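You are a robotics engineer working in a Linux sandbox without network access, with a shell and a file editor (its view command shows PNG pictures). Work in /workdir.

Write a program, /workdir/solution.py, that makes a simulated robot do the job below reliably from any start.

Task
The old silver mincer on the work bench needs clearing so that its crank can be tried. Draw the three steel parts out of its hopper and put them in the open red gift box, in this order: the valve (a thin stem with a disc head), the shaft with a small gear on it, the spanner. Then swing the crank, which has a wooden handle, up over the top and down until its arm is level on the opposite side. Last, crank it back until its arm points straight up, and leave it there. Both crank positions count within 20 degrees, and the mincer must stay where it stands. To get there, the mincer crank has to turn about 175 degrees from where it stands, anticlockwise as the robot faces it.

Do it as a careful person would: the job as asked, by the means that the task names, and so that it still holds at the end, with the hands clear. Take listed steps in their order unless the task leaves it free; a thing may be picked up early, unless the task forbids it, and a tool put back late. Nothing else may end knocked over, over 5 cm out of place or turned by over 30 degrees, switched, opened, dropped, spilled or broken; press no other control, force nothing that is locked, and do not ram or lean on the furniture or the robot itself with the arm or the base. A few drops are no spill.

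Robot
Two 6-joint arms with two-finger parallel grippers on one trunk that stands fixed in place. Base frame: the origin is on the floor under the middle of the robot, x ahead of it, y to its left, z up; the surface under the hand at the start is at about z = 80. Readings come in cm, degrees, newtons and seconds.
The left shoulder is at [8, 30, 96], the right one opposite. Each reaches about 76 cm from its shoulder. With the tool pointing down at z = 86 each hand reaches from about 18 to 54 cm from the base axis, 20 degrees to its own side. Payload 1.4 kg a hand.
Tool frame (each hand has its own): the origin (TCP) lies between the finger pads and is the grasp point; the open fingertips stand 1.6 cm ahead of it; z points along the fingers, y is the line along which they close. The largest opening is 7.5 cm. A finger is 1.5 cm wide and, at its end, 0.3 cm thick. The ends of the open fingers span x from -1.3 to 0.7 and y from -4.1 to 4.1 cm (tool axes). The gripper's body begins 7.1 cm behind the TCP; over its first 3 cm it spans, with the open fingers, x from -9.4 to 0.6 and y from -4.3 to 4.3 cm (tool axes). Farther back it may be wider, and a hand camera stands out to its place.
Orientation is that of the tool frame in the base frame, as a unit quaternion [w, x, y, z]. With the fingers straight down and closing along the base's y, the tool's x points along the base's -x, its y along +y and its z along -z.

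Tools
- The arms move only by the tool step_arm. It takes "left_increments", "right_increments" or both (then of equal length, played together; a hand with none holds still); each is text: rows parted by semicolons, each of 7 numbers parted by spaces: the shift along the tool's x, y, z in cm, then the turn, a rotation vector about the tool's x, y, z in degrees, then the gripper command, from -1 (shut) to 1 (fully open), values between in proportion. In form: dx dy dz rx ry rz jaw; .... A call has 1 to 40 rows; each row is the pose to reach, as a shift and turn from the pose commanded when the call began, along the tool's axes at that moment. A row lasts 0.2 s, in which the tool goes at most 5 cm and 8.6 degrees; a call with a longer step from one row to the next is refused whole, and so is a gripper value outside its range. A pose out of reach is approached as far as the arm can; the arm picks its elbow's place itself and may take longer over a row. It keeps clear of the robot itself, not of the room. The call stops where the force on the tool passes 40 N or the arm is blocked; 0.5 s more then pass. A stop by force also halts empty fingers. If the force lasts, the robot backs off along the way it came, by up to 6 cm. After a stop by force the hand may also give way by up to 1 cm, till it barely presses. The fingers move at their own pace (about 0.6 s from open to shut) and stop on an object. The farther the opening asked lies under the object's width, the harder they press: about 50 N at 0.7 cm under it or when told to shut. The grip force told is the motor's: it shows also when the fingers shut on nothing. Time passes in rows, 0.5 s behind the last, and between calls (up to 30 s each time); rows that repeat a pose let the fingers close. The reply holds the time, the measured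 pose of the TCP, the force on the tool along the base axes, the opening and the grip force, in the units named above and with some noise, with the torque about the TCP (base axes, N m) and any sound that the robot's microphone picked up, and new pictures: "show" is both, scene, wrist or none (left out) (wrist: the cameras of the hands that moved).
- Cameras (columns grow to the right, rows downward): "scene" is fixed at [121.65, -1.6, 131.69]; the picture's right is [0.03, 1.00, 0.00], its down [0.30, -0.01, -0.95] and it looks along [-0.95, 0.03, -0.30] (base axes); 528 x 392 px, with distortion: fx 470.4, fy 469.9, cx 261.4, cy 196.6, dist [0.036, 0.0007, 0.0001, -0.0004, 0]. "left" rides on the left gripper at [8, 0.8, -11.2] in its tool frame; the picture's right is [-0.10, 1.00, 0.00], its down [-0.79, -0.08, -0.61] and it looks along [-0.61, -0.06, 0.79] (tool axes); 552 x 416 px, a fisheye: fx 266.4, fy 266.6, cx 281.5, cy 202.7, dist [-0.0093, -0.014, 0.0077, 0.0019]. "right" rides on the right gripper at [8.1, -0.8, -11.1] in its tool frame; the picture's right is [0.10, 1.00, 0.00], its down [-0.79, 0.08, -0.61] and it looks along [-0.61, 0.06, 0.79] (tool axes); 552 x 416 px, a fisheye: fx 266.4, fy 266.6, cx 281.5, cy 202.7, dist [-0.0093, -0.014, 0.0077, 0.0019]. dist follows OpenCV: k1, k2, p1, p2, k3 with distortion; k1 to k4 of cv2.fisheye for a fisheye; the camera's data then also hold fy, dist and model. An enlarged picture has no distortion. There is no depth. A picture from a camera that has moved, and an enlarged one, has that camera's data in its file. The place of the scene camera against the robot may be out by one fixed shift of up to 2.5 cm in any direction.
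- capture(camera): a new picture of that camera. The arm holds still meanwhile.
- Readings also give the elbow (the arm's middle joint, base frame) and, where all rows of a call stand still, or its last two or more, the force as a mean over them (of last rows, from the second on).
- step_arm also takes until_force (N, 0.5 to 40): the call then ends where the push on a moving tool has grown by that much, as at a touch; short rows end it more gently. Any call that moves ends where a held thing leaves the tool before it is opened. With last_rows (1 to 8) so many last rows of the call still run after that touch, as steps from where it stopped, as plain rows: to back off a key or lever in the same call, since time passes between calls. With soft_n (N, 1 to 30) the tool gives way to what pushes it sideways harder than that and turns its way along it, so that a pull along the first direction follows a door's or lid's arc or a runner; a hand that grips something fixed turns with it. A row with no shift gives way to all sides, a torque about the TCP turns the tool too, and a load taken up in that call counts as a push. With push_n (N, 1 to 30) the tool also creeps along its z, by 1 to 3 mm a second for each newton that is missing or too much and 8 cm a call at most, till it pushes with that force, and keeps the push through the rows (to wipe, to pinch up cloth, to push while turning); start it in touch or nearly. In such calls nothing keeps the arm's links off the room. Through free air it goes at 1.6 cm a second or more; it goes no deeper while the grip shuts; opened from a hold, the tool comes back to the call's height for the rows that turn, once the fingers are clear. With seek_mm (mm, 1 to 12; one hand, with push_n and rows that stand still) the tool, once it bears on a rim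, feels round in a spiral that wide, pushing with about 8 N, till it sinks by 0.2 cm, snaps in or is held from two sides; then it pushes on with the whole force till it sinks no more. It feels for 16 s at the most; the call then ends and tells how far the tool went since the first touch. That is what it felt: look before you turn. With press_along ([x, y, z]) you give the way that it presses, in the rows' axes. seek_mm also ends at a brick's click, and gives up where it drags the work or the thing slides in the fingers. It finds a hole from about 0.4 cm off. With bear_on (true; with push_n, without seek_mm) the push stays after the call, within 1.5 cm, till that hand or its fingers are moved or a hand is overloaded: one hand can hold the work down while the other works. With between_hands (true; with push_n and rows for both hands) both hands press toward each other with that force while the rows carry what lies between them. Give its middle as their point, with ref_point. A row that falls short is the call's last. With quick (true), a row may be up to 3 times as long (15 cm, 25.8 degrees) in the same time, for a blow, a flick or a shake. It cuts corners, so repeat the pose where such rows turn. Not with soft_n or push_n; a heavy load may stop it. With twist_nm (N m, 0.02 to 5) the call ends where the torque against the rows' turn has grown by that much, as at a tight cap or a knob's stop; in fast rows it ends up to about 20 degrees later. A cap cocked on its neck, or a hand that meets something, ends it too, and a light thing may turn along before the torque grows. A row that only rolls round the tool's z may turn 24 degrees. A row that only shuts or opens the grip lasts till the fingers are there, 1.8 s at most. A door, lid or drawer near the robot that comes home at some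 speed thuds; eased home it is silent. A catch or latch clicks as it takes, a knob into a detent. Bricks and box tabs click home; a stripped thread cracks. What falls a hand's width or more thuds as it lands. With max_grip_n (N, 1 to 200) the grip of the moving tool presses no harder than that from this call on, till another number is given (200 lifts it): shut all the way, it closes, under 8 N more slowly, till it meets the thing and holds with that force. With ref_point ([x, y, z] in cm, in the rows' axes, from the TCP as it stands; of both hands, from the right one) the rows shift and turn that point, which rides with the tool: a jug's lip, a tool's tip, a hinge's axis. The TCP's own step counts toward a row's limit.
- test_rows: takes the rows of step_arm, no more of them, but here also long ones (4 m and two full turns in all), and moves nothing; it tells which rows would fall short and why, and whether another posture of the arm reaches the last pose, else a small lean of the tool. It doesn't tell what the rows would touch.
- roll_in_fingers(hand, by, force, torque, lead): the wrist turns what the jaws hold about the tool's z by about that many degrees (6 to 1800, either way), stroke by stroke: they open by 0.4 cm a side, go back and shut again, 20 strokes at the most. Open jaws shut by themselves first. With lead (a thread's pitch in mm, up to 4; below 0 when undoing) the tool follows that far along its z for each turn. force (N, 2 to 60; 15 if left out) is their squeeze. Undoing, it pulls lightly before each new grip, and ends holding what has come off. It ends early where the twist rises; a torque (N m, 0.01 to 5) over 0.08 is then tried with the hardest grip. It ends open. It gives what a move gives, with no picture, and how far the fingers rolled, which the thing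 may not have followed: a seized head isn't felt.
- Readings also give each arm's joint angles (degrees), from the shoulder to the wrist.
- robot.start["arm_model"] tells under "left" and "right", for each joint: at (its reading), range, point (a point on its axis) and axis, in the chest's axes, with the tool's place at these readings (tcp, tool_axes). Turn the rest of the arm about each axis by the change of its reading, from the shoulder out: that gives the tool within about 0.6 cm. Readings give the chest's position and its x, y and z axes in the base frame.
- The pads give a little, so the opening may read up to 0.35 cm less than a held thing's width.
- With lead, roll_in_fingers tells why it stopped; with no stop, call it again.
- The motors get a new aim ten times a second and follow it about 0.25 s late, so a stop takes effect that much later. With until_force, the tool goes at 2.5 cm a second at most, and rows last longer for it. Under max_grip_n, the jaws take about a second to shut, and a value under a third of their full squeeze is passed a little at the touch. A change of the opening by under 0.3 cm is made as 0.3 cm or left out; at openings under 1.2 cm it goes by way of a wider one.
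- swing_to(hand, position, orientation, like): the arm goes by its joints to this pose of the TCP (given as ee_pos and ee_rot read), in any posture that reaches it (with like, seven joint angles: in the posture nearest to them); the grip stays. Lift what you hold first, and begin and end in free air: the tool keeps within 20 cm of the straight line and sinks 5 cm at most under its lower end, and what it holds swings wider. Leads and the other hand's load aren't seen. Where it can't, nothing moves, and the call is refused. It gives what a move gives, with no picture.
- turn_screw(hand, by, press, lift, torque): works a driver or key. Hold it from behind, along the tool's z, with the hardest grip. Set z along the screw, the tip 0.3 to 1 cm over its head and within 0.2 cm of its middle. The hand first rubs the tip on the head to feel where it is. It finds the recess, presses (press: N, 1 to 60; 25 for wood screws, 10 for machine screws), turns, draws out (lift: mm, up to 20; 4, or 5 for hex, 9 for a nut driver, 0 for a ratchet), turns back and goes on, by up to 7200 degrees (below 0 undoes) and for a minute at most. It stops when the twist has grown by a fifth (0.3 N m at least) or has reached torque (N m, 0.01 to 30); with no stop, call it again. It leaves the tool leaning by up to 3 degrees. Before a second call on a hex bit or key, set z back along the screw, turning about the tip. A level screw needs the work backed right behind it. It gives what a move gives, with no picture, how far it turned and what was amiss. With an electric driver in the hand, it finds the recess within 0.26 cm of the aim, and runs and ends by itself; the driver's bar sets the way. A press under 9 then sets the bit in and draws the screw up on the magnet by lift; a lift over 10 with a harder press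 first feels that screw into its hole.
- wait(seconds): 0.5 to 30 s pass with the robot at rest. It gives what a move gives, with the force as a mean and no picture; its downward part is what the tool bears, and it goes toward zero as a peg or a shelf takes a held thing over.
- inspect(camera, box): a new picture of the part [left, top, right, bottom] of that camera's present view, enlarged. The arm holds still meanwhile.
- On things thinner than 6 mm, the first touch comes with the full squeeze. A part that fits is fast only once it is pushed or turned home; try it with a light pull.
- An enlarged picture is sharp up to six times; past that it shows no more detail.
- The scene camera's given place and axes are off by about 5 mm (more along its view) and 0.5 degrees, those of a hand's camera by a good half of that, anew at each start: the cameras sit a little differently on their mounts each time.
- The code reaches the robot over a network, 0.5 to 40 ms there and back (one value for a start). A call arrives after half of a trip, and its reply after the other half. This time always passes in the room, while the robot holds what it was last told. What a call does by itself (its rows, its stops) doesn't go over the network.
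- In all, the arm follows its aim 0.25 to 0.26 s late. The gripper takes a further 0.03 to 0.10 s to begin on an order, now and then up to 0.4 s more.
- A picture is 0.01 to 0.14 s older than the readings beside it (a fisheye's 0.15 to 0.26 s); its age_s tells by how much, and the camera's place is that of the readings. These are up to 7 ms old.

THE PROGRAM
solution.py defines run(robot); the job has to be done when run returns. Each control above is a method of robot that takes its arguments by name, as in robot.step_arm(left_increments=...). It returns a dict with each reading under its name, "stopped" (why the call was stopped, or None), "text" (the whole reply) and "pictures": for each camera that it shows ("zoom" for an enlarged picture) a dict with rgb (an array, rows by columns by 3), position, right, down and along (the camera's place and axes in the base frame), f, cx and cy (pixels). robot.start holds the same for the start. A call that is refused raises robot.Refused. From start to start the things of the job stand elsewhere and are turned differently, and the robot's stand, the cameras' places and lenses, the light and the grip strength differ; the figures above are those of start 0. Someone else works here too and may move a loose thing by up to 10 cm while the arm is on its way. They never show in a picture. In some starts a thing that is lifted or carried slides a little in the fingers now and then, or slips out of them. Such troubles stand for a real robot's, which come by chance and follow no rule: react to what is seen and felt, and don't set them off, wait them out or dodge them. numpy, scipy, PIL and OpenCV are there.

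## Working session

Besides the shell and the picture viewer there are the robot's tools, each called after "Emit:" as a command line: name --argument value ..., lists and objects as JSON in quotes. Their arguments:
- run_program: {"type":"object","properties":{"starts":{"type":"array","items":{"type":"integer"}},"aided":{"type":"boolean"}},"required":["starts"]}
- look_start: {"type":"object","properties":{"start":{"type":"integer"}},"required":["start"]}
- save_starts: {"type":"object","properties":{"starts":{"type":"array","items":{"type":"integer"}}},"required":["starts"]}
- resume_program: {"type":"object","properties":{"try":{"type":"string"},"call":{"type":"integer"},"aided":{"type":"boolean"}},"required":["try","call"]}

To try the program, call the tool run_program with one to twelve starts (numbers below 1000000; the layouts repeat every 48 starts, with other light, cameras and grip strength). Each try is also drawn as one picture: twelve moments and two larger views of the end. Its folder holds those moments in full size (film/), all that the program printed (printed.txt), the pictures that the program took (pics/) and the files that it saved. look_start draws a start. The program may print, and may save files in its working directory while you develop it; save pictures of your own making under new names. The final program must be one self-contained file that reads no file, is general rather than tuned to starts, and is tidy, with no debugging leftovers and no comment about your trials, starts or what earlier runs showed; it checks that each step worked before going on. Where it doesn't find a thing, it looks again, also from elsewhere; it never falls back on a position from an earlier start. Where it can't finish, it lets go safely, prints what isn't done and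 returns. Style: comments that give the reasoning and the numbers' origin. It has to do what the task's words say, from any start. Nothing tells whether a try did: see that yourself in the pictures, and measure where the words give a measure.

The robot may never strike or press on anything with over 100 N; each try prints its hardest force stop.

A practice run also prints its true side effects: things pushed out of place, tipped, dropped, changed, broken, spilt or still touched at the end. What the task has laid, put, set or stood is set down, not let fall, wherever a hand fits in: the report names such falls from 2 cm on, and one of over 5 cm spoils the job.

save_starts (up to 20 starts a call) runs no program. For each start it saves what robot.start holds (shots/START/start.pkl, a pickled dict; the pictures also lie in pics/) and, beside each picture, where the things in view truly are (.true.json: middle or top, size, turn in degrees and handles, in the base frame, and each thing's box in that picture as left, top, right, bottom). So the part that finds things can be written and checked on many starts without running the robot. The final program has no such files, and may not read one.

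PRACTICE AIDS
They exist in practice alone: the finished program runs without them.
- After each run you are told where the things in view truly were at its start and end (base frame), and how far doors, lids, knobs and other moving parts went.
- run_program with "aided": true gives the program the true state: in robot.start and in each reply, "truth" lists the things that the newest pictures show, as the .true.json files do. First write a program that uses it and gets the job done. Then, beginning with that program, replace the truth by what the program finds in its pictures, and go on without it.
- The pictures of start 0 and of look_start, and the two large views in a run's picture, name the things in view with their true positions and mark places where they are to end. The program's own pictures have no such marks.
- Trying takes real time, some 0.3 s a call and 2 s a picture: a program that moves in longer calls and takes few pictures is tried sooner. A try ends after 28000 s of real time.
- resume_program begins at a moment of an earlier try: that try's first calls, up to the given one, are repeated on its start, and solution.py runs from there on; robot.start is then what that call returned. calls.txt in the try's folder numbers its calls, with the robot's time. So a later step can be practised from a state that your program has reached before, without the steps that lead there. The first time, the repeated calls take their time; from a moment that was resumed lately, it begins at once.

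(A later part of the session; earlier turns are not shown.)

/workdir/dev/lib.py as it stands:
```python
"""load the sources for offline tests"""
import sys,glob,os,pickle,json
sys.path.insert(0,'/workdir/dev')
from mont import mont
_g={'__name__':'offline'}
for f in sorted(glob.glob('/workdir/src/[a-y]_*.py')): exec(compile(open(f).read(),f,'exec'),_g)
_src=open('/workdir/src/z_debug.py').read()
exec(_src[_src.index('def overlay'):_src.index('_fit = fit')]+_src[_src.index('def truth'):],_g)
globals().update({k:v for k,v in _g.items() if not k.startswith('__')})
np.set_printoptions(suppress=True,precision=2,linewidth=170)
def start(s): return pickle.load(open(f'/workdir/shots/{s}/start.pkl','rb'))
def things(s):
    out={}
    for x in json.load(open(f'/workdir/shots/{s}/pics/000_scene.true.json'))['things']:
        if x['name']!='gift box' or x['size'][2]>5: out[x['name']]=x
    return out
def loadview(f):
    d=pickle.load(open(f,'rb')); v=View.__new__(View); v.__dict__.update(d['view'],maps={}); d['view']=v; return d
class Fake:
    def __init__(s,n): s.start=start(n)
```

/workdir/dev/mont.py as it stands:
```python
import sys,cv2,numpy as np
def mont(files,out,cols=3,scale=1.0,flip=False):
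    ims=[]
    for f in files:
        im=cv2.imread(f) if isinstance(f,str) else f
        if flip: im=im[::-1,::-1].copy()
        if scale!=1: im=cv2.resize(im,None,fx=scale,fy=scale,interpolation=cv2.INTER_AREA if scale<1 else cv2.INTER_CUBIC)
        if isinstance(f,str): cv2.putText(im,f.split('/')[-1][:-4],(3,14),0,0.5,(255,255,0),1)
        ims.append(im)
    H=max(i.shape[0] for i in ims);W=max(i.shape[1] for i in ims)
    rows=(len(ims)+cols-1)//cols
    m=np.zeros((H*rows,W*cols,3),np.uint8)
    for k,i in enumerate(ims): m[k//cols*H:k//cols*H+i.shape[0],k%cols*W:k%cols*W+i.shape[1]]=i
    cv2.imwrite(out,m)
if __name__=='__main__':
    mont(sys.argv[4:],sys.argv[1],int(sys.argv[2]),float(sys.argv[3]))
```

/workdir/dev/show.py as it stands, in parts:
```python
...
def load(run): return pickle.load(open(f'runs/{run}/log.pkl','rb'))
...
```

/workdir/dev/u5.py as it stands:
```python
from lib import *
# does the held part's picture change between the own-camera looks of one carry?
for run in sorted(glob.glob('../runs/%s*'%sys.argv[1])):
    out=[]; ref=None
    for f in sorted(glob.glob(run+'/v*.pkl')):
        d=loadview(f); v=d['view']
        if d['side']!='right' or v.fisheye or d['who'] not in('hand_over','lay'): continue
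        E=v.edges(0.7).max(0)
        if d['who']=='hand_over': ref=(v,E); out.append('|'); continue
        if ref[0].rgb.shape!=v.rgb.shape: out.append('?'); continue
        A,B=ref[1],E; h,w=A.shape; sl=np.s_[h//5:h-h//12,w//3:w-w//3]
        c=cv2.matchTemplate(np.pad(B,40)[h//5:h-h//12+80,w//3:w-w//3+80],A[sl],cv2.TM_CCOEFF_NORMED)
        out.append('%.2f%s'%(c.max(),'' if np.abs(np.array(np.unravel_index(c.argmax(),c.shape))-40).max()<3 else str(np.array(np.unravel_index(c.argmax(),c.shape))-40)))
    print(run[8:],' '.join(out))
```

```bash
cd /workdir && grep -n "" runs/016_start2029/log.txt | sed -n '/hold/,$p' | cut -c1-220 | awk 'NR>60' | head -120
```

```text
80:      61.0 r n2 p [ 51.81 -39.37  92.54] w 0.49/0.0 g 56 F [-4.   0.6 -0.1] lead [ 0.25  0.3   0.19 -0.58 -0.02  0.04]  
81:  move right descend [ 51.88 -39.35  92.55] err [-0.08 -0.02 -0.02] 0.1 slack 5.2
82:  fit 37 see_box q 0.67 n 332 score 171 d [ 0.18 -0.21  0.34] [-0.27  0.13 -0.1 ] chi 1.0 (0.4s)
83:      62.5 r n2 p [ 52.3  -39.49  91.1 ] w 0.49/0.0 g 56 F [ 1.1 -0.5  2.2] lead [-0.01  0.59  0.49 -0.88 -0.12 -0.28]  
84:  move right descend [ 52.22 -39.52  90.72] err [0.08 0.03 0.38] 0.4 slack 5.6
85:      63.6 r n3 p [ 52.2  -39.56  88.95] w 0.49/0.0 g 56 F [-1.1  1.   0.1] lead [-0.09  0.49  0.07 -0.55  0.06 -0.09]  
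86:  move right descend [ 52.31 -39.65  89.22] err [-0.11  0.09 -0.27] 0.4 slack 5.8
87:      64.6 r n2 p [ 52.43 -39.65  87.61] w 0.49/0.0 g 56 F [-0.4  0.   2.1] lead [-0.02  0.48  0.37 -0.73 -0.16  0.18]  
88:  move right descend [ 52.3  -39.62  87.45] err [ 0.13 -0.03  0.16] 0.3 slack 6.2
89:      65.7 r n3 p [ 52.5  -39.58  86.04] w 0.49/0.0 g 56 F [-0.7 -0.1  2.1] lead [ 0.14  0.43  0.65 -1.   -0.44 -0.56]  
90:  move right descend [ 52.45 -39.7   85.95] err [0.05 0.12 0.08] 0.5 slack 6.4
91:      66.9 r n3 p [ 52.57 -39.93  84.18] w 0.49/0.0 g 56 F [-0.2 -0.2  1.7] lead [ 0.19  0.45  0.09 -0.71 -0.19 -0.59]  
92:  move right descend [ 52.79 -39.86  84.45] err [-0.23 -0.07 -0.27] 0.4 slack 6.6
93:      67.6 r n1 p [ 53.17 -39.88  83.75] w 0.49/0.0 g 56 F [ 3.1 -0.9  0.8] lead [ 0.1   0.43  0.5  -0.93  0.37  0.02]  
94:  move right descend [ 52.99 -39.91  83.56] err [0.18 0.04 0.19] 0.3 slack 6.9
95:release 0 [ 0.23 -0.18  3.81] [ 0.72 -0.69 -0.02]
96:      68.6 r n1 p [ 53.29 -39.9   83.73] w 1.69/1.7 g 0 F [ 0.9 -0.1  1.5] lead [ 0.15  0.42  0.4  -0.5   0.2   0.03]  
97:      71.5 r n12 p [ 52.41 -39.36  97.31] w 1.69/1.7 g 0 F [-10.6   2.7  -3.6] lead [ 0.04  0.4  -0.34  0.3   0.17  0.26]  
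98:      72.5 r n2 p [ 48.06 -39.1   99.35] w 1.69/1.7 g 0 F [ 8.4 -2.4  2.9] lead [-0.21 -0.66  0.6   0.3   0.3  -0.06]  
99:  move right lay [ 47.95 -39.23  99.07] err [0.11 0.12 0.29] 0.6 slack 3.9
100:      74.1 r n1 p [ 48.04 -39.08  99.28] w 7.51/7.5 g 0 F [-0.7  0.3  0.3] lead [-0.26 -0.84  0.74  0.09  0.32  0.03]  
101:  fit 41 see_box q 0.66 n 265 score 134 d [-0.17  0.04 -0.03] [-0.27 -0.05  0.01] chi 0.2 (0.4s)
102:      75.8 r n3 p [ 42.95 -38.21 105.16] w 7.51/7.5 g 0 F [-2.5  0.9 -4.3] lead [-0.12 -0.21 -0.89  0.56  0.27 -0.37]  
103:  move right lay [ 43.07 -38.15 105.07] err [-0.12 -0.05  0.09] 0.3 slack 2.5
104:[  0.66   0.42  -1.18   4.19   0.61   0.15   0.21  -0.18  -0.56   0.53   1.12  -0.85  -0.09   0.18   0.05   0.08   0.1    0.23  -0.01   0.01   0.     0.01   0.07   0.04
105:  55.05   5.73  90.6    1.34  52.72 -39.75  79.96  32.17   5.7   -0.03  -0.01  -0.02   0.15  -1.62   0.45]
106:hold -0.3 0.7358572219180748
107:      78.6 l n8 p [ 52.22   5.08 102.06] w 7.51/7.5 g 0 F [-4.7  3.7  1.8] lead [-0.24  0.47 -0.58 -0.05  0.3   0.13]  
108:      79.3 l n1 p [ 52.07   5.   101.14] w 7.51/7.5 g 0 F [ 2.5 -0.7  1.2] lead [-0.31  0.45  0.24  0.46  0.41  0.19]  
109:  move left draw [ 52.05   4.96 101.19] err [ 0.02  0.04 -0.05] 0.1 slack 3.9
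110:  fit 43 see_mincer q 0.50 n 587 score 204 d [-0.07 -0.21 -0.38] [ 0.66  1.3  -0.48] chi 3.5 (0.9s)
111:  fit 44 see_seated q 0.41 n 149 score 39 d [-0.   -0.04  0.09] [ 0.06 -0.2  -0.09] chi 0.3 (0.0s)
112:      81.4 l n2 p [ 57.09   2.56 101.45] w 7.51/7.5 g 0 F [-7.2  4.2  0.3] lead [ 0.17  0.6  -0.56  0.7  -0.27  0.36]  
113:  move left draw [ 57.11   2.65 101.28] err [-0.02 -0.09  0.18] 0.3 slack 4.5
114:  fit 46 see_mincer q 0.52 n 562 score 208 d [0.02 0.29 0.11] [-0.02 -0.42  0.72] chi 1.4 (0.8s)
115:  fit 47 see_seated q 0.47 n 131 score 41 d [ 0.15 -0.08 -0.04] [0.17 0.52 0.05] chi 1.6 (0.0s)
116:      83.6 l n4 p [ 59.43   1.58 101.25] w 7.51/7.5 g 0 F [-4.4  1.8 -0.2] lead [ 0.28  0.45 -0.81  1.32 -0.26 -0.08]  
117:  move left draw [ 59.47   1.66 101.26] err [-0.03 -0.07 -0.01] 0.5 slack 4.9
118:      84.8 l n1 p [ 59.52   1.65 101.2 ] w 0.77/0.0 g 56 F [-3.8  1.5  0.2] lead [ 0.15  0.47 -0.44  0.46 -0.19  0.09]  
119:      91.0 l n26 p [ 58.57   1.54 101.6 ] w 0.77/0.0 g 56 F [ 0.   0.2 -1.5] lead [0. 0. 0. 0. 0. 0.] stopped in row 26 (left hand): the arm was blocked; the commanded pose is now the measured one 
120:STOP clock: 91.0
121:left_ee_pos: [58.47, 0.62, 102.57]
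122:left_ee_rot: [0.62, 0.254, 0.742, -0.029]
123:left_wrist_force: [0.0, 0.2, -1.5]
124:left_torque: [-0.18, 0.04, 0.0]
125:left_width: 0.77
126:left_grasp_force: 56.1
127:left_joint angles: [33.4, 27.1, 0.0, 93.5, -16.9, 101.5, -13.5]
128:left_elbow: [17.71, 22.3, 119.5]
129:right_ee_pos: [42.97, -38.63, 104.93]
130:right_ee_rot: [0.211, 0.136, 0.968, -0.022]
131:right_wrist_force: [-0.2, -0.5, 0.4]
132:right_torque: [0.0, 0.02, -0.01]
133:right_width: 7.51
134:right_grasp_force: 0.0
135:right_joint angles: [-13.4, 12.6, 0.0, 75.4, 67.5, 90.2, 2.6]
136:right_elbow: [13.5, -31.79, 121.82]
137:left joints allow a turn about the tool's z of: [100.0, -130.0]
138:chest position: [-0.01, -0.0, 96.01]
139:chest axes: [[1.0, 0.0, 0.0], [0.0, 1.0, 0.0], [0.0, 0.0, 1.0]]
140:stops so far: 1
141:stopped in row 26 (left hand): the arm was blocked; the commanded pose is now the measured one
142:      92.6 l n5 p [ 49.91   2.73 102.18] w 0.77/0.0 g 56 F [  5.9  -3.  -12.2] lead [ -0.31  -4.49  -2.49 -10.18   1.78   1.45]  
143:  move left draw [ 51.16   2.22 111.91] err [-1.25  0.51 -9.73] 16.7 slack 7.2
144:      94.7 l n8 p [ 47.71   2.65 117.41] w 0.76/0.0 g 56 F [ 2.4 -2.4 -0.9] lead [0.11 0.91 0.24 8.17 0.14 1.86]  
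145:      95.7 l n1 p [ 48.03   2.58 112.48] w 0.76/0.0 g 56 F [ 0.1 -0.2  2.2] lead [0.2  1.7  0.43 2.28 0.68 2.08]  
146:      96.4 l n1 p [ 48.21   2.5  111.14] w 0.76/0.0 g 56 F [ 0.1 -0.4  2.2] lead [0.35 1.84 0.44 2.45 0.63 1.96]  
147:  move left hand_over [ 48.32   2.64 110.95] err [-0.11 -0.13  0.18] 0.4 slack 6.7
148:  fit 49 see_part q 0.50 n 160 score 49 d [ 1.41 -1.08  0.52] [-14.03 -14.05   9.78] chi 13.1 (1.1s)
149:      97.9 r n1 p [ 42.99 -38.21 105.28] w 4.50/4.5 g 0 F [-0.5  0.2  0.4] lead [-0.21 -0.24 -0.59  0.43  0.36 -0.21]  
150:     101.8 r n17 p [ 43.59  -6.97 108.28] w 4.50/4.5 g 0 F [3.7 0.3 1.7] lead [ 0.23 -0.36  0.17  0.17  0.44 -0.7 ]  
151:  move right hand_over [ 43.38  -7.   108.75] err [ 0.21  0.03 -0.47] 0.5 slack 5.1
152:     102.9 r n2 p [ 45.94  -3.67 107.97] w 4.50/4.5 g 0 F [-2.3 -1.3  0.5] lead [ 0.15 -0.42 -0.96  0.61  0.   -0.42]  
153:     103.6 r n1 p [ 45.79  -3.65 108.18] w 4.50/4.5 g 0 F [-0.7 -2.  -4.7] lead [ 0.2  -1.25 -0.83  0.72  0.27  0.16]  
154:     104.4 r n1 p [ 45.76  -3.68 108.75] w 4.50/4.5 g 0 F [6.1 2.  0.7] lead [ 0.2  -1.41  0.16  0.43 -0.26  0.26]  
155:  move right hand_over [ 45.7   -3.74 108.66] err [0.06 0.07 0.1 ] 0.4 slack 6.0
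156:  fit 51 see_part q 0.60 n 105 score 44 d [-0.01 -1.04 -0.47] [-0.26  1.81 -2.58] chi 6.2 (0.6s)
157:  fit 52 see_part q 0.44 n 168 score 42 d [0.38 0.88 0.36] [-0.53 -3.3   1.78] chi 14.0 (0.1s)
158:     106.0 r n1 p [ 47.07  -1.74 108.54] w 4.50/4.5 g 0 F [-2.3 -1.   2. ] lead [ 0.27 -0.38 -0.77  0.49 -0.14 -0.51]  
159:  move right hand_over [ 46.93  -1.64 108.47] err [ 0.15 -0.09  0.07] 0.3 slack 6.5
160:  fit 54 see_part q 0.61 n 147 score 65 d [ 0.2  -0.18  0.03] [ 0.18  0.69 -1.65] chi 5.9 (0.4s)
161:  fit 55 see_part q 0.49 n 161 score 51 d [-0.01 -0.18 -0.2 ] [ 0.09  0.43 -0.18] chi 6.2 (0.1s)
162:  fit 57 see_part q 0.56 n 83 score 30 d [ 0.4  -0.25  0.05] [ 0.6   0.49 -0.04] chi 7.5 (0.5s)
163:  fit 58 see_part q 0.46 n 177 score 53 d [ 0.14  0.13 -0.04] [-0.32 -0.16  0.4 ] chi 3.9 (0.1s)
164:held [ 1.62  0.03  0.68  0.   -0.41  0.  ]
165:     108.5 r n4 p [ 48.71   0.24 108.45] w 4.50/4.5 g 0 F [-3.2 -2.5 -2.5] lead [ 0.31 -0.11 -0.61  0.61  0.08  0.01]  
166:     109.3 r n1 p [ 48.54   0.43 108.39] w 4.50/4.5 g 0 F [-1.2 -0.3  1.6] lead [ 0.27 -0.07  0.27  0.05 -0.1   0.01]  
167:  move right hand_over [ 48.64   0.37 108.34] err [-0.1   0.06  0.06] 0.5 slack 6.8
168:     110.2 r n1 p [ 48.63   0.38 108.38] w 2.20/0.0 g 57 F [ 0.6 -0.4  1.5] lead [ 0.19 -0.07  0.26  0.04  0.46  0.04]  
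169:     111.2 l n1 p [ 48.3    2.53 110.88] w 3.26/3.3 g 0 F [-0.7  0.3 -0.6] lead [0.29 1.78 0.39 2.25 0.75 1.98]  
170:     112.7 l n5 p [ 43.92   6.59 111.53] w 3.26/3.3 g 0 F [ 4.4 -2.7  1.2] lead [ 0.39  0.94  0.09  3.46 -0.02  2.08]  
171:  move left hand_over [ 44.07   6.78 110.89] err [-0.15 -0.19  0.65] 1.5 slack 5.6
172:     113.7 l n1 p [ 43.84   6.59 111.52] w 7.51/7.5 g 0 F [ 1.  -1.7  0. ] lead [ 0.19  0.89 -0.03  2.82  0.67  2.17]  
173:  fit 60 see_part q 0.52 n 149 score 50 d [-0.11  0.45 -0.25] [-0.19  0.3  -1.38] chi 10.0 (0.7s)
174:  fit 61 see_part q 0.56 n 142 score 57 d [ 0.18 -0.4  -0.15] [ 0.24  0.31 -0.34] chi 2.3 (0.1s)
175:held [ 0.01 -0.08 -0.27 -0.    0.01  0.  ]
176:     115.8 l n4 p [ 42.01  16.61 113.93] w 7.51/7.5 g 0 F [ 3.2 -0.8  1.7] lead [-0.34  0.22 -0.88  6.46  0.75  4.18]  
177:  move left hand_over [ 41.93  16.46 113.56] err [0.08 0.15 0.37] 2.1 slack 5.2
178:plan 0.7324725845303336
179:     120.0 r n15 p [ 46.81 -39.26 103.82] w 2.20/0.0 g 56 F [-5.9  0.7 -0.6] lead [-0.3   0.33 -1.98  0.74 -0.14  0.11]  
180:  move right lay [ 47.36 -39.32 104.18] err [-0.55  0.06 -0.37] 0.9 slack 4.6
181:     120.9 r n2 p [ 50.14 -40.04  99.02] w 2.20/0.0 g 56 F [0.4 0.7 1.8] lead [-0.2  -0.25  0.21 -1.   -0.23 -0.21]  
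182:  move right lay [ 50.29 -39.98  99.18] err [-0.15 -0.06 -0.16] 0.8 slack 5.9
183:  fit 64 see_box q 0.64 n 265 score 129 d [ 0.11 -0.38 -0.23] [-0.47  0.17 -0.34] chi 0.8 (0.4s)
184:     122.6 r n3 p [ 54.54 -41.08  97.12] w 2.20/0.0 g 56 F [-10.    1.1   0.9] lead [-0.39 -0.23 -0.8  -0.93  0.11 -0.33]  
185:  move right lay [ 54.38 -41.11  97.17] err [ 0.16  0.03 -0.05] 0.3 slack 5.9
186:     123.5 r n2 p [ 54.24 -41.13  95.26] w 2.20/0.0 g 56 F [ 6.2 -0.7  0.3] lead [-0.31 -1.31 -0.43 -0.48  0.37 -0.42]  
187:  move right descend [ 54.38 -41.11  95.62] err [-0.14 -0.02 -0.37] 0.4 slack 6.4
188:     124.5 r n2 p [ 54.4  -41.3   93.87] w 2.20/0.0 g 56 F [4.1 0.  0.6] lead [-0.17 -0.07 -0.38 -0.21 -0.2  -0.22]  
189:  move right descend [ 54.38 -41.11  93.76] err [ 0.02 -0.19  0.12] 0.4 slack 6.9
190:     125.4 r n2 p [ 54.36 -41.06  92.75] w 2.20/0.0 g 56 F [ 1.1 -0.5  2.8] lead [-0.1   0.03 -0.35 -0.34  0.02  0.06]  
191:  move right descend [ 54.38 -41.11  92.67] err [-0.02  0.05  0.08] 0.1 slack 7.2
192:  fit 67 see_box q 0.57 n 308 score 130 d [0.23 0.16 0.19] [-0.23 -0.16  0.2 ] chi 0.3 (0.4s)
193:     126.9 r n2 p [ 54.48 -41.03  91.01] w 2.20/0.0 g 56 F [1.1 0.2 1.8] lead [ 0.08 -0.02 -0.26 -0.56  0.18 -0.19]  
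194:  move right descend [ 54.54 -40.93  91.06] err [-0.07 -0.1  -0.05] 0.2 slack 7.5
195:     127.8 r n2 p [ 54.22 -41.27  89.55] w 2.20/0.0 g 56 F [1.  0.6 0.3] lead [-0.39  0.04 -0.36 -0.33  0.54 -0.64]  
196:  move right descend [ 54.19 -41.26  89.51] err [ 0.03 -0.01  0.03] 0.5 slack 7.7
197:     128.9 r n2 p [ 54.17 -41.58  87.9 ] w 2.20/0.0 g 56 F [-5.9  1.9  0.6] lead [-0.23 -0.05 -0.59 -0.1   0.42 -0.24]  
198:  move right descend [ 54.2  -41.42  88.01] err [-0.03 -0.16 -0.11] 0.3 slack 7.9
199:     129.8 r n2 p [ 54.38 -41.57  86.62] w 2.20/0.0 g 56 F [0.2 0.6 2.1] lead [-0.31  0.   -0.28 -0.33  0.64  0.05]  
```

View /workdir/runs/016_start2029/film.png

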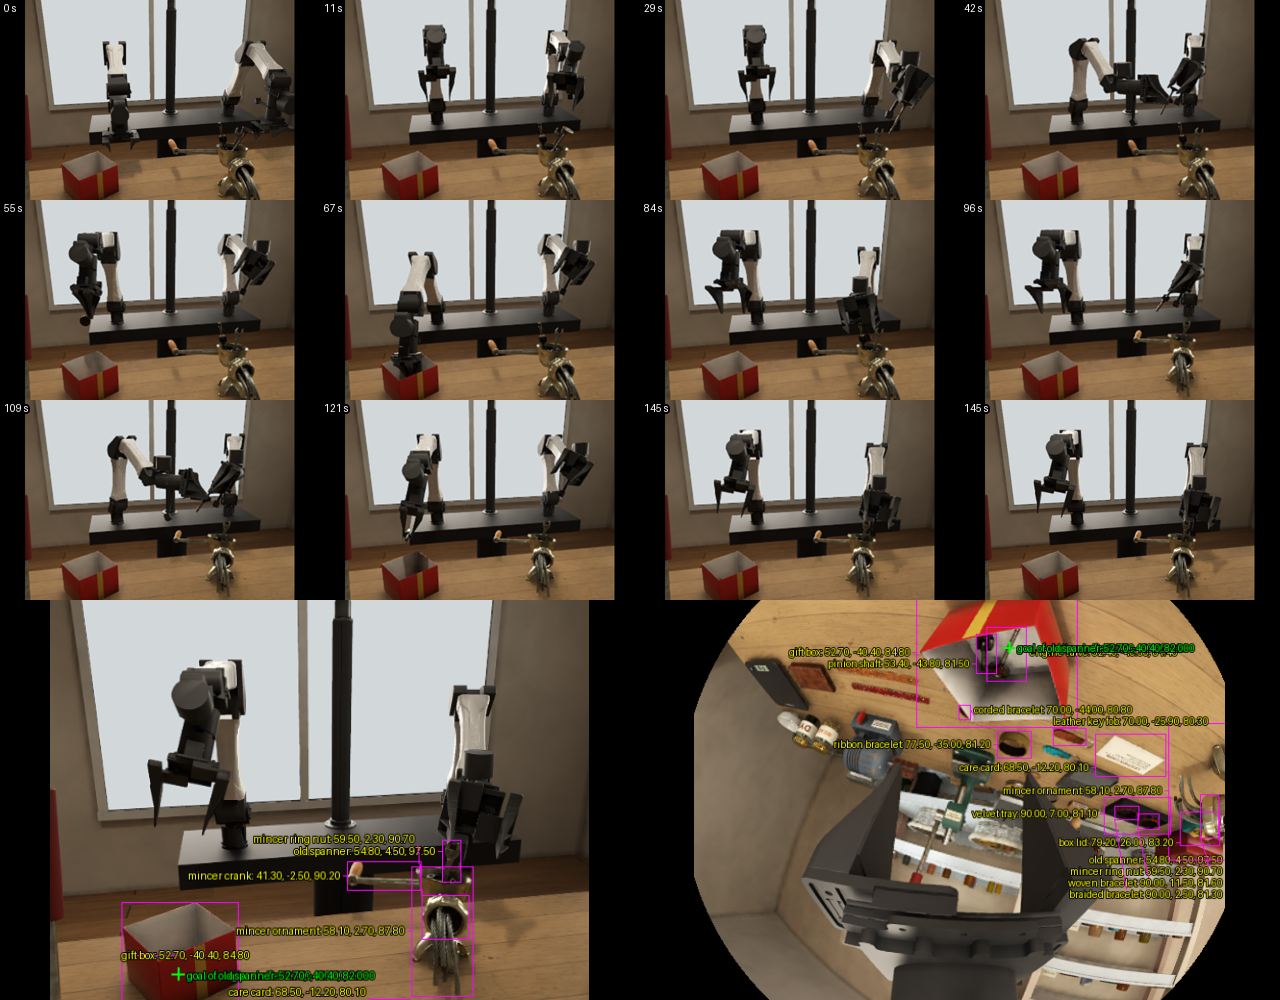

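```bash
cd /workdir/dev && python u5.py 016; cd ..; for r in runs/016*; do echo $r $(grep -h '^held' $r/log.txt | awk 'NR%2==1' | sed 's/held//' | tr -s ' '); done; grep -n "r n\|l n\|held\|plan" runs/016_start55/log.txt | tail -22 | cut -c1-170; ls runs/016_start55/pics | tail -5
```

```text
016_start1022 | 0.21 0.22 | 0.36 0.37 | 0.23 0.28
016_start2029 | 0.19 0.23 | 0.43 0.44
016_start3041 | 0.26 0.32 | 0.36 0.40 | 0.22 0.31
016_start55 | 0.18 0.26 |
016_start69 | 0.23 0.25 | 0.37 0.42 | 0.34 0.40
016_start70 | 0.17 0.20 | 0.39 0.45 | 0.24 0.29
016_start78 | 0.19 0.23 | 0.33 0.39 | 0.26[-3  0] 0.33
016_start84 | 0.33 0.37 | 0.37 0.38 | 0.32 0.39
016_start87 | 0.21 0.26 | 0.45 0.46 | 0.28 0.43
016_start92 | 0.18 0.31 | 0.16 0.16 | 0.27 0.34
runs/016_start1022 [ 0.02 0.03 0.31 0. -0.06 -0. ] [ 0.28 -0.01 -0.53 -0.01 -0.06 0. ] [ 0.26 -0.04 0.41 -0.02 -0.07 0.04]
runs/016_start2029 [ 0.98 0.41 0.17 0.08 -0.2 0.01] [ 1.62 0.03 0.68 0. -0.41 0. ]
runs/016_start3041 [-0.34 -0.01 0.2 -0.01 -0.05 -0. ] [-0.33 0.03 0.18 0. -0.02 -0. ] [-0.54 -0.04 0.26 -0.02 -0.02 0.03]
runs/016_start55 [ 0.45 0.02 0.17 0. -0.07 0. ] [ 0.53 -0. -0.03 0. -0.15 -0. ]
runs/016_start69 [ 0.14 -0.02 -0.08 -0.01 -0.07 -0. ] [-0.11 0.04 0.21 0. -0.06 0. ] [-0.1 -0.01 0.27 -0.01 -0.03 0.04]
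runs/016_start70 [-0.3 0.09 0.28 0.02 0.01 0. ] [ 0.05 0.04 0.06 0. -0.04 -0. ] [ 0.05 0.31 0.26 0.08 -0.07 0.06]
runs/016_start78 [-0.36 -0.02 0.35 -0. 0.01 0. ] [-0.53 -0.02 0.22 -0. -0.05 0. ] [-0.48 0.14 0.18 0.04 -0.01 0.05]
runs/016_start84 [-0.17 0.01 -0.14 -0. -0.06 0. ] [-0.37 0. 0.27 0. -0.05 -0.01] [-0.36 0.11 0.11 0.02 -0.01 0.04]
runs/016_start87 [-0.14 -0.02 0.32 -0.01 -0.11 -0. ] [ 0.05 0.02 0.39 -0. -0.06 0. ] [ 0.06 0.15 0.29 0.04 -0.05 0.02]
runs/016_start92 [ 0.25 0.04 0.21 0.01 -0.12 -0. ] [-0.09 0.05 0.36 0. -0.04 -0. ] [-0.04 0.17 -0.46 0.04 -0.06 0.06]
120:      83.2 l n1 p [ 64.07  -3.09 101.61] w 0.80/0.0 g 56 F [-3.7  1.5  0.8] lead [ 0.26  0.57 -0.3   0.31 -0.28 -0.36]  
121:      88.9 l n26 p [ 62.89  -5.5  111.43] w 0.80/0.0 g 56 F [-6.4  5.1 -4.9] lead [-0.07 -1.09 -0.79 -0.78 -0.11 -0.2 ]  
122:      90.0 l n3 p [ 55.52  -2.49 111.57] w 0.76/0.0 g 56 F [ 7.3 -5.5  0.8] lead [ 0.09 -1.1  -0.02 -1.46 -0.16  0.42]  
124:      92.1 l n8 p [ 52.88  -1.93 110.66] w 0.76/0.0 g 56 F [-1.   0.1  0.4] lead [ 0.25  0.12  0.14 -1.95 -0.51 -0.76]  
127:      93.5 r n1 p [ 58.08 -35.1  105.54] w 4.50/4.5 g 0 F [4.6 0.1 2.1] lead [-0.07 -0.18 -0.42  0.31 -0.22  0.03]  
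128:      96.6 r n13 p [ 46.33 -10.45 107.72] w 4.50/4.5 g 0 F [-3.5  0.   2.3] lead [ 0.54  0.7   0.21 -0.53 -0.17 -0.49]  
130:      97.5 r n2 p [ 49.07  -7.39 107.52] w 4.50/4.5 g 0 F [-5.8 -1.9 -0.1] lead [ 0.56  0.56 -0.68 -0.36 -0.79 -0.15]  
134:      98.9 r n1 p [ 50.58  -5.19 107.09] w 4.50/4.5 g 0 F [-5.3 -3.1 -0.9] lead [ 0.37  0.67 -0.75 -0.52 -0.5   0.14]  
140:held [ 0.53 -0.   -0.03  0.   -0.15 -0.  ]
141:     101.3 r n4 p [ 52.26  -3.36 107.13] w 4.50/4.5 g 0 F [-4.4 -2.5 -2.4] lead [ 0.27  0.66 -0.41 -0.76 -0.32  0.12]  
142:     102.0 r n1 p [ 52.21  -3.29 107.21] w 4.50/4.5 g 0 F [1.3 0.4 3. ] lead [ 0.28  0.61  0.7  -0.58  0.03 -0.05]  
143:     102.8 r n1 p [ 52.1   -3.26 106.68] w 4.50/4.5 g 0 F [ 0.4 -1.1  2.4] lead [ 0.21  0.49  0.87 -0.19 -0.03 -0.26]  
144:     103.5 r n1 p [ 52.21  -3.46 106.69] w 4.50/4.5 g 0 F [3.  1.  0.8] lead [ 0.03 -0.38  0.73 -0.7  -0.06 -0.19]  
145:     104.2 r n1 p [ 52.18  -3.37 106.9 ] w 4.50/4.5 g 0 F [-1.8 -1.4 -2.3] lead [ 0.03 -0.51 -0.48 -0.43  0.3  -0.19]  
147:     105.6 r n1 p [ 52.23  -3.41 107.06] w 2.16/0.0 g 57 F [-1.2 -0.7  0.4] lead [ 0.05 -0.52 -0.57  0.16  0.4  -0.2 ]  
148:     106.5 l n1 p [ 52.97  -1.88 110.71] w 3.28/3.3 g 0 F [ 0.5 -1.5  0.8] lead [ 0.11  0.12 -0.18 -0.28 -0.23 -0.36]  
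149:     108.0 l n5 p [ 48.8    2.33 111.6 ] w 3.28/3.3 g 0 F [ 5.2 -2.5  0.8] lead [ 0.24 -0.73  0.37 -0.21 -0.39 -0.23]  
151:     108.9 l n1 p [ 48.77   2.34 111.64] w 7.48/7.5 g 0 F [ 3.5 -1.7  1. ] lead [ 0.24 -0.67  0.29 -0.07 -0.37 -0.16]  
154:held [ 0.02 -0.48 -0.44 -0.02  0.    0.  ]
155:     111.0 l n4 p [ 46.64  12.22 113.96] w 7.48/7.5 g 0 F [ 2.2 -1.   0.9] lead [ 0.04 -0.83  0.27  1.   -0.12 -0.11]  
157:plan 0.638679960719735
179:stopped in row 6 (right hand): the held thing left the tool; the commanded pose is now the measured one
112_scene.png
113_left.json
113_left.png
114_right.json
114_right.png
```

View /workdir/runs/016_start55/film.png

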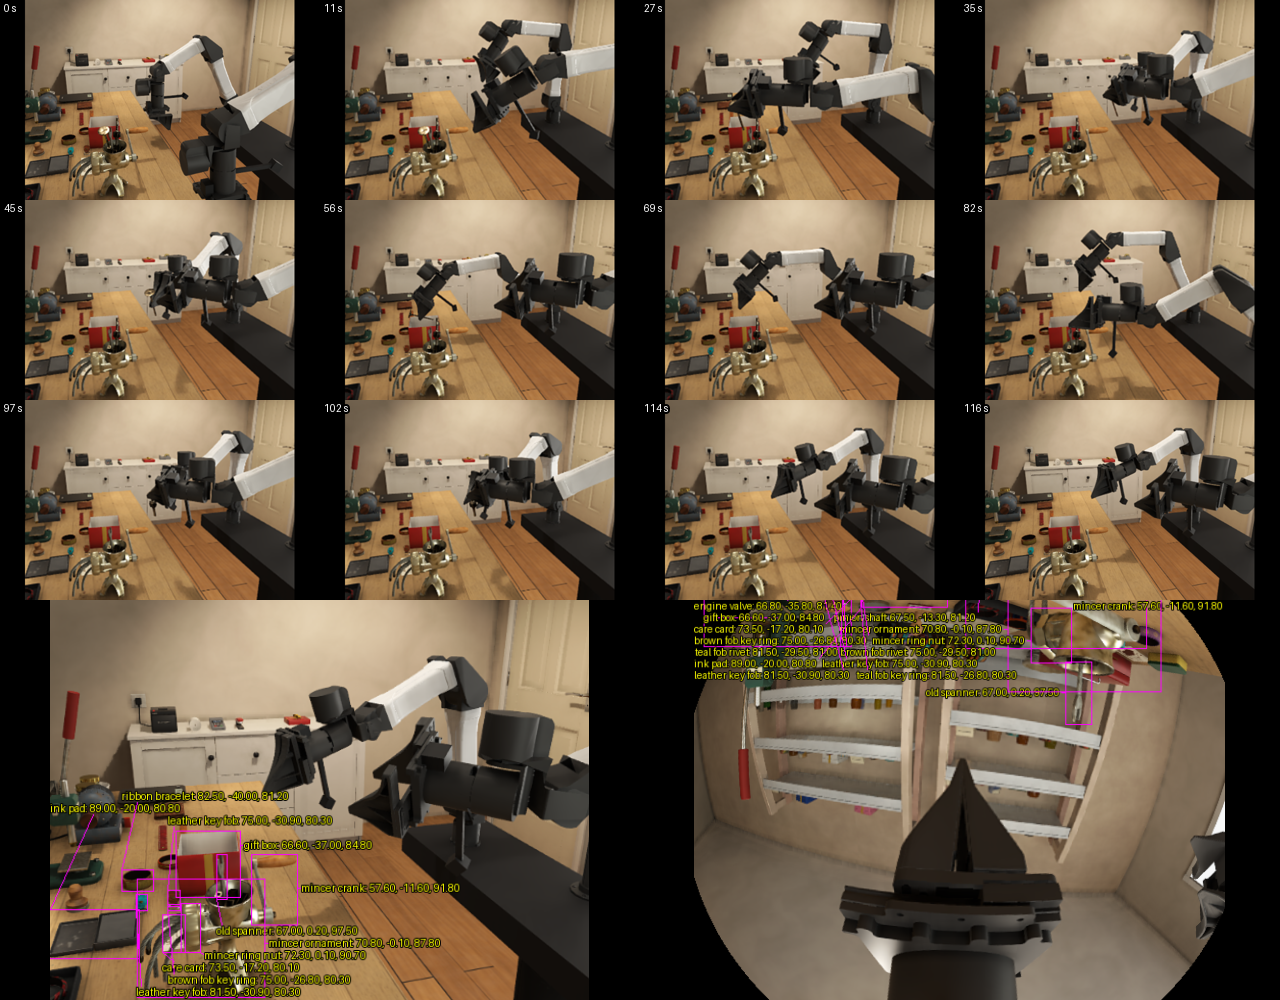

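```bash
cd /workdir/dev && cat > u6.py <<'E'
from lib import *
ims=[]
for r in sys.argv[1:]:
  run=glob.glob('../runs/%s'%r)[0]
  for f in sorted(glob.glob(run+'/v*.pkl')):
    d=loadview(f); v=d['view']
    if d['side']!='right' or v.fisheye or d['who'] not in('hand_over','lay'): continue
    im=v.rgb[::-1,::-1,::-1].copy(); cv2.putText(im,'%s %s %.2f'%(f[-7:-4],d['who'],d['width']),(3,24),0,.9,(255,255,0),2); ims.append(im)
mont(ims,'m.png',9,.38)
E
python u6.py 016_start92 016_start55
```

```text
(no output)
```

View /workdir/dev/m.png

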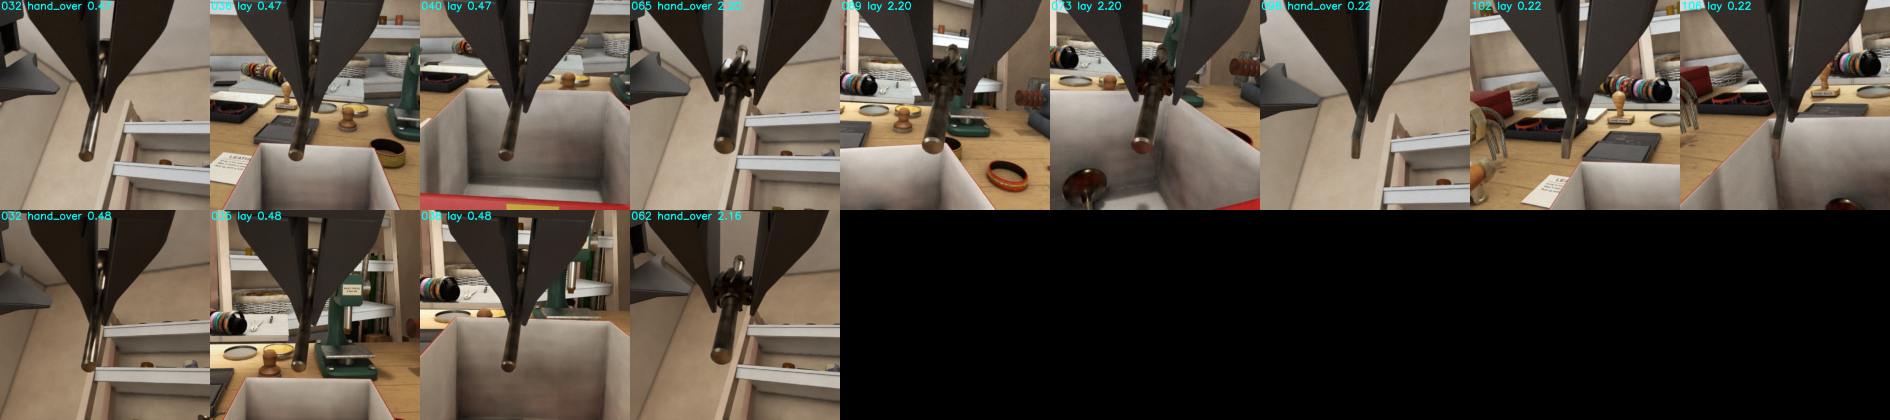

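```bash
cd /workdir && awk '/^ +21[5-9]\.|^ +22[0-9]\.|^ +23[0-6]\.|turn_crank|reach|angle/' runs/016_start87/log.txt | cut -c1-250 | head -40; cat dev/u4.py; python - <<'E'
import json
for x in json.load(open('/workdir/shots/0/pics/000_scene.true.json'))['things']:
    if 'mincer' in x['name'] or 'valve' in x['name'] or 'shaft' in x['name'] or 'spanner' in x['name']: print({k:v for k,v in x.items() if k!='box'})
E
```

```text
  move left turn_crank [ 49.27  12.07 104.66] err [-0.13  0.39  0.14] 0.3 slack 7.3
     216.8 r n7 p [ 52.39 -19.69 100.41] w 5.50/5.5 g 0 F [8.1 0.  0.4] lead [ 0.36 -0.83  0.68 -0.6   0.61 -0.32]  
  move right turn_crank [ 52.12 -19.35 100.09] err [ 0.26 -0.34  0.32] 0.9 slack 8.7
     218.3 r n3 p [ 58.09 -17.28  95.39] w 5.50/5.5 g 0 F [ 0.3 -0.5  0.4] lead [ 0.26  0.65 -0.08 -0.96  0.01  0.38]  
     219.1 r n1 p [ 58.24 -17.65  95.01] w 5.50/5.5 g 0 F [1.8 0.4 2.3] lead [ 0.06  0.66  0.52 -0.35 -0.38  0.24]  
  move right turn_crank [ 58.04 -17.62  94.86] err [ 0.2  -0.03  0.15] 0.6 slack 9.6
     220.8 r n4 p [ 60.86 -16.82  92.28] w 5.50/5.5 g 0 F [-7.9 -2.4 -1.1] lead [-0.09  0.72 -1.01  0.3  -0.47  0.03]  
  move right turn_crank [ 60.92 -16.97  92.34] err [-0.06  0.15 -0.06] 0.4 slack 9.8
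     223.9 r n1 p [ 60.93 -16.95  92.27] w 2.11/0.0 g 12 F [-3.7  0.4  0.2] lead [-0.06  0.6  -0.79  0.1  -0.05 -0.12]  
     227.3 r n14 p [ 60.03 -12.94 100.78] w 2.11/0.0 g 12 F [ 2.4 -0.1  0.3] lead [ 0.56 -1.69  1.04 -4.03 -0.34 -0.09]  
     228.7 r n1 p [ 60.34 -13.17 101.59] w 5.98/6.0 g 0 F [4.  2.3 2.3] lead [ 0.88 -0.73  1.62 -0.99 -0.29  0.2 ]  
left_joint angles: [20.5, 8.5, 0.0, 92.4, 30.3, 83.3, -4.8]
right_joint angles: [27.2, 54.6, 0.0, 27.2, 61.8, 126.6, 1.8]
right hand out of reach, approached as far as the arm can: row 1 (row 1: the arm can't take that pose from this posture; short by 0.0 cm and 5.0 degrees)
     229.4 r n4 p [ 59.98 -12.9  102.26] w 5.98/6.0 g 0 F [-0.1 -1.3  0.1] lead [ 3.   -3.    3.   -2.39 -2.08  3.  ]  
left_joint angles: [20.5, 8.5, 0.0, 92.4, 30.3, 83.3, -4.8]
right_joint angles: [27.7, 59.4, 0.0, 16.0, 68.6, 126.8, 2.2]
right hand out of reach, approached as far as the arm can: row 1 (row 1: the arm can't take that pose from this posture; short by 3.0 cm and 1.0 degrees)
  move right turn_crank [ 56.84 -11.72 104.85] err [ 3.15 -1.19 -2.59] 0.2 slack 0.3
     231.1 r n3 p [ 54.16 -19.9  104.02] w 5.98/6.0 g 0 F [1.5 0.8 0.5] lead [ 3.43 -1.84  0.6   0.95 -3.24  3.31]  
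  move right turn_crank [ 53.05 -17.93 104.58] err [ 1.11 -1.97 -0.57] 1.4 slack 5.1
     233.6 r n10 p [ 36.87 -42.43 108.4 ] w 5.98/6.0 g 0 F [-1.3  1.6 -5. ] lead [-1.26 -5.63  5.31 -2.6   3.61  1.3 ]  
  move right turn_crank [ 36. -42. 108.] err [ 0.87 -0.43  0.4 ] 4.1 slack 5.0
angle 45 39.115548092777054 [66.19 -0.08 90.64 -0.67]
     236.7 l n11 p [ 50.4  -13.03 100.73] w 7.47/7.5 g 0 F [-5.8  9.1  0.4] lead [-0.1   1.29 -0.83  0.55  0.19 -0.17]  
  move left turn_crank [ 50.84 -12.53 100.92] err [-0.07 -0.32 -0.02] 0.5 slack 3.7
  move left turn_crank [ 59.95 -12.66 100.75] err [-0.05 -0.01 -0.08] 0.6 slack 1.2
angle 90 82.43945728784257 [-1.75 -1.03  1.26]
angle 135 132.4168704693892 [-0.67 -1.03  0.7 ]
angle 183 179.09359115828246 [-0.89 -0.72  0.26]
angle 135 145.29797070162596 [-1.3   0.65  0.75]
angle 87 90.51240298228969 [-0.67  0.92  0.58]
  move left turn_crank [ 51.41  -0.3  107.11] err [-0.26 -0.32  0.51] 1.7 slack 5.2
  move left turn_crank [ 49.57  12.41 104.67] err [-0.1  -0.12  0.21] 1.0 slack 7.2
angle 90.86708781518266 [66.3   0.18 90.67 -1.19]
from lib import *
class A:
    offsets=np.zeros(6); slack=Arm.slack
    def __init__(s,y): s.base=np.array([6,y,96.])
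L,R=A(30),A(-30)
for sk,at in((0,-6.5),(15,-6.5),(20,-6.5),(20,-5.5)):
 print(sk,at)
 def cage(a):
    T=crank_turn(a)@pose([at,-CRANK_RADIUS+1.0,0], rot(X,90)@pointing(0,90))
    return pose(T[:3,3],rot(Y,sk*np.clip((a-90)/90,0,1))@T[:3,:3])
 for px in(55.2,65.2):
  for py in(0.1,10.1):
    M=pose([px,py,90.7]); print(px,py,np.array([L.slack(M@cage(a)) for a in(25,35,45,60,90,120,150,165,180,188)]),solve_joints(L.base,M@cage(184))[0].round(0))
{'name': 'engine valve', 'centre': [63.3, 10.3, 97.8], 'size': [3.5, 3.5, 10.8], 'yaw': 65.0, 'tilt': 27, 'foot_top_z': [92.2, 103.4]}
{'name': 'pinion shaft', 'centre': [59.8, 6.8, 98.0], 'size': [2.3, 2.3, 11.3], 'yaw': 65.0, 'tilt': 15, 'foot_top_z': [92.2, 103.7]}
{'name': 'old spanner', 'centre': [62.0, 10.2, 97.5], 'size': [2.4, 0.4, 9.8], 'yaw': 65.0, 'tilt': 9, 'foot_top_z': [92.4, 102.5]}
{'name': 'mincer crank', 'centre': [52.6, -1.6, 91.9], 'handles': [[49.9, -7.1, 92.4]], 'moves': 'turns', 'axis': [-1.0, 0.0, 0.0], 'pivot': [55.2, 10.1, 90.7], 'now': -56.8, 'shut_open': [0.0, 360.0]}
{'name': 'mincer ornament', 'centre': [65.8, 9.9, 87.8], 'size': [10.0, 19.8, 15.7], 'yaw': 90.0, 'tilt': 0, 'foot_top_z': [80.0, 95.7]}
{'name': 'mincer ring nut', 'centre': [67.3, 10.1, 90.7], 'moves': 'turns', 'axis': [1.0, 0.0, 0.0], 'pivot': [68.0, 10.1, 90.7], 'now': 0.0, 'shut_open': [0.0, 120.0]}
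```

```bash
cd /workdir/dev && cat > u7.py <<'E'
from lib import *
ims=[]
run=glob.glob('../runs/%s'%sys.argv[1])[0]
for f in sorted(glob.glob(run+'/v*.pkl')):
    d=loadview(f); v=d['view']
    if d['who'] not in sys.argv[2:]: continue
    im=v.rgb[::-1,::-1,::-1].copy(); cv2.putText(im,'%s %s'%(f[-7:-4],d['who']),(3,24),0,.7,(255,255,0),2); ims.append(im)
mont(ims,'m.png',4,.75)
E
python u7.py 016_start69 see_seated find_mincer
```

```text
(no output)
```

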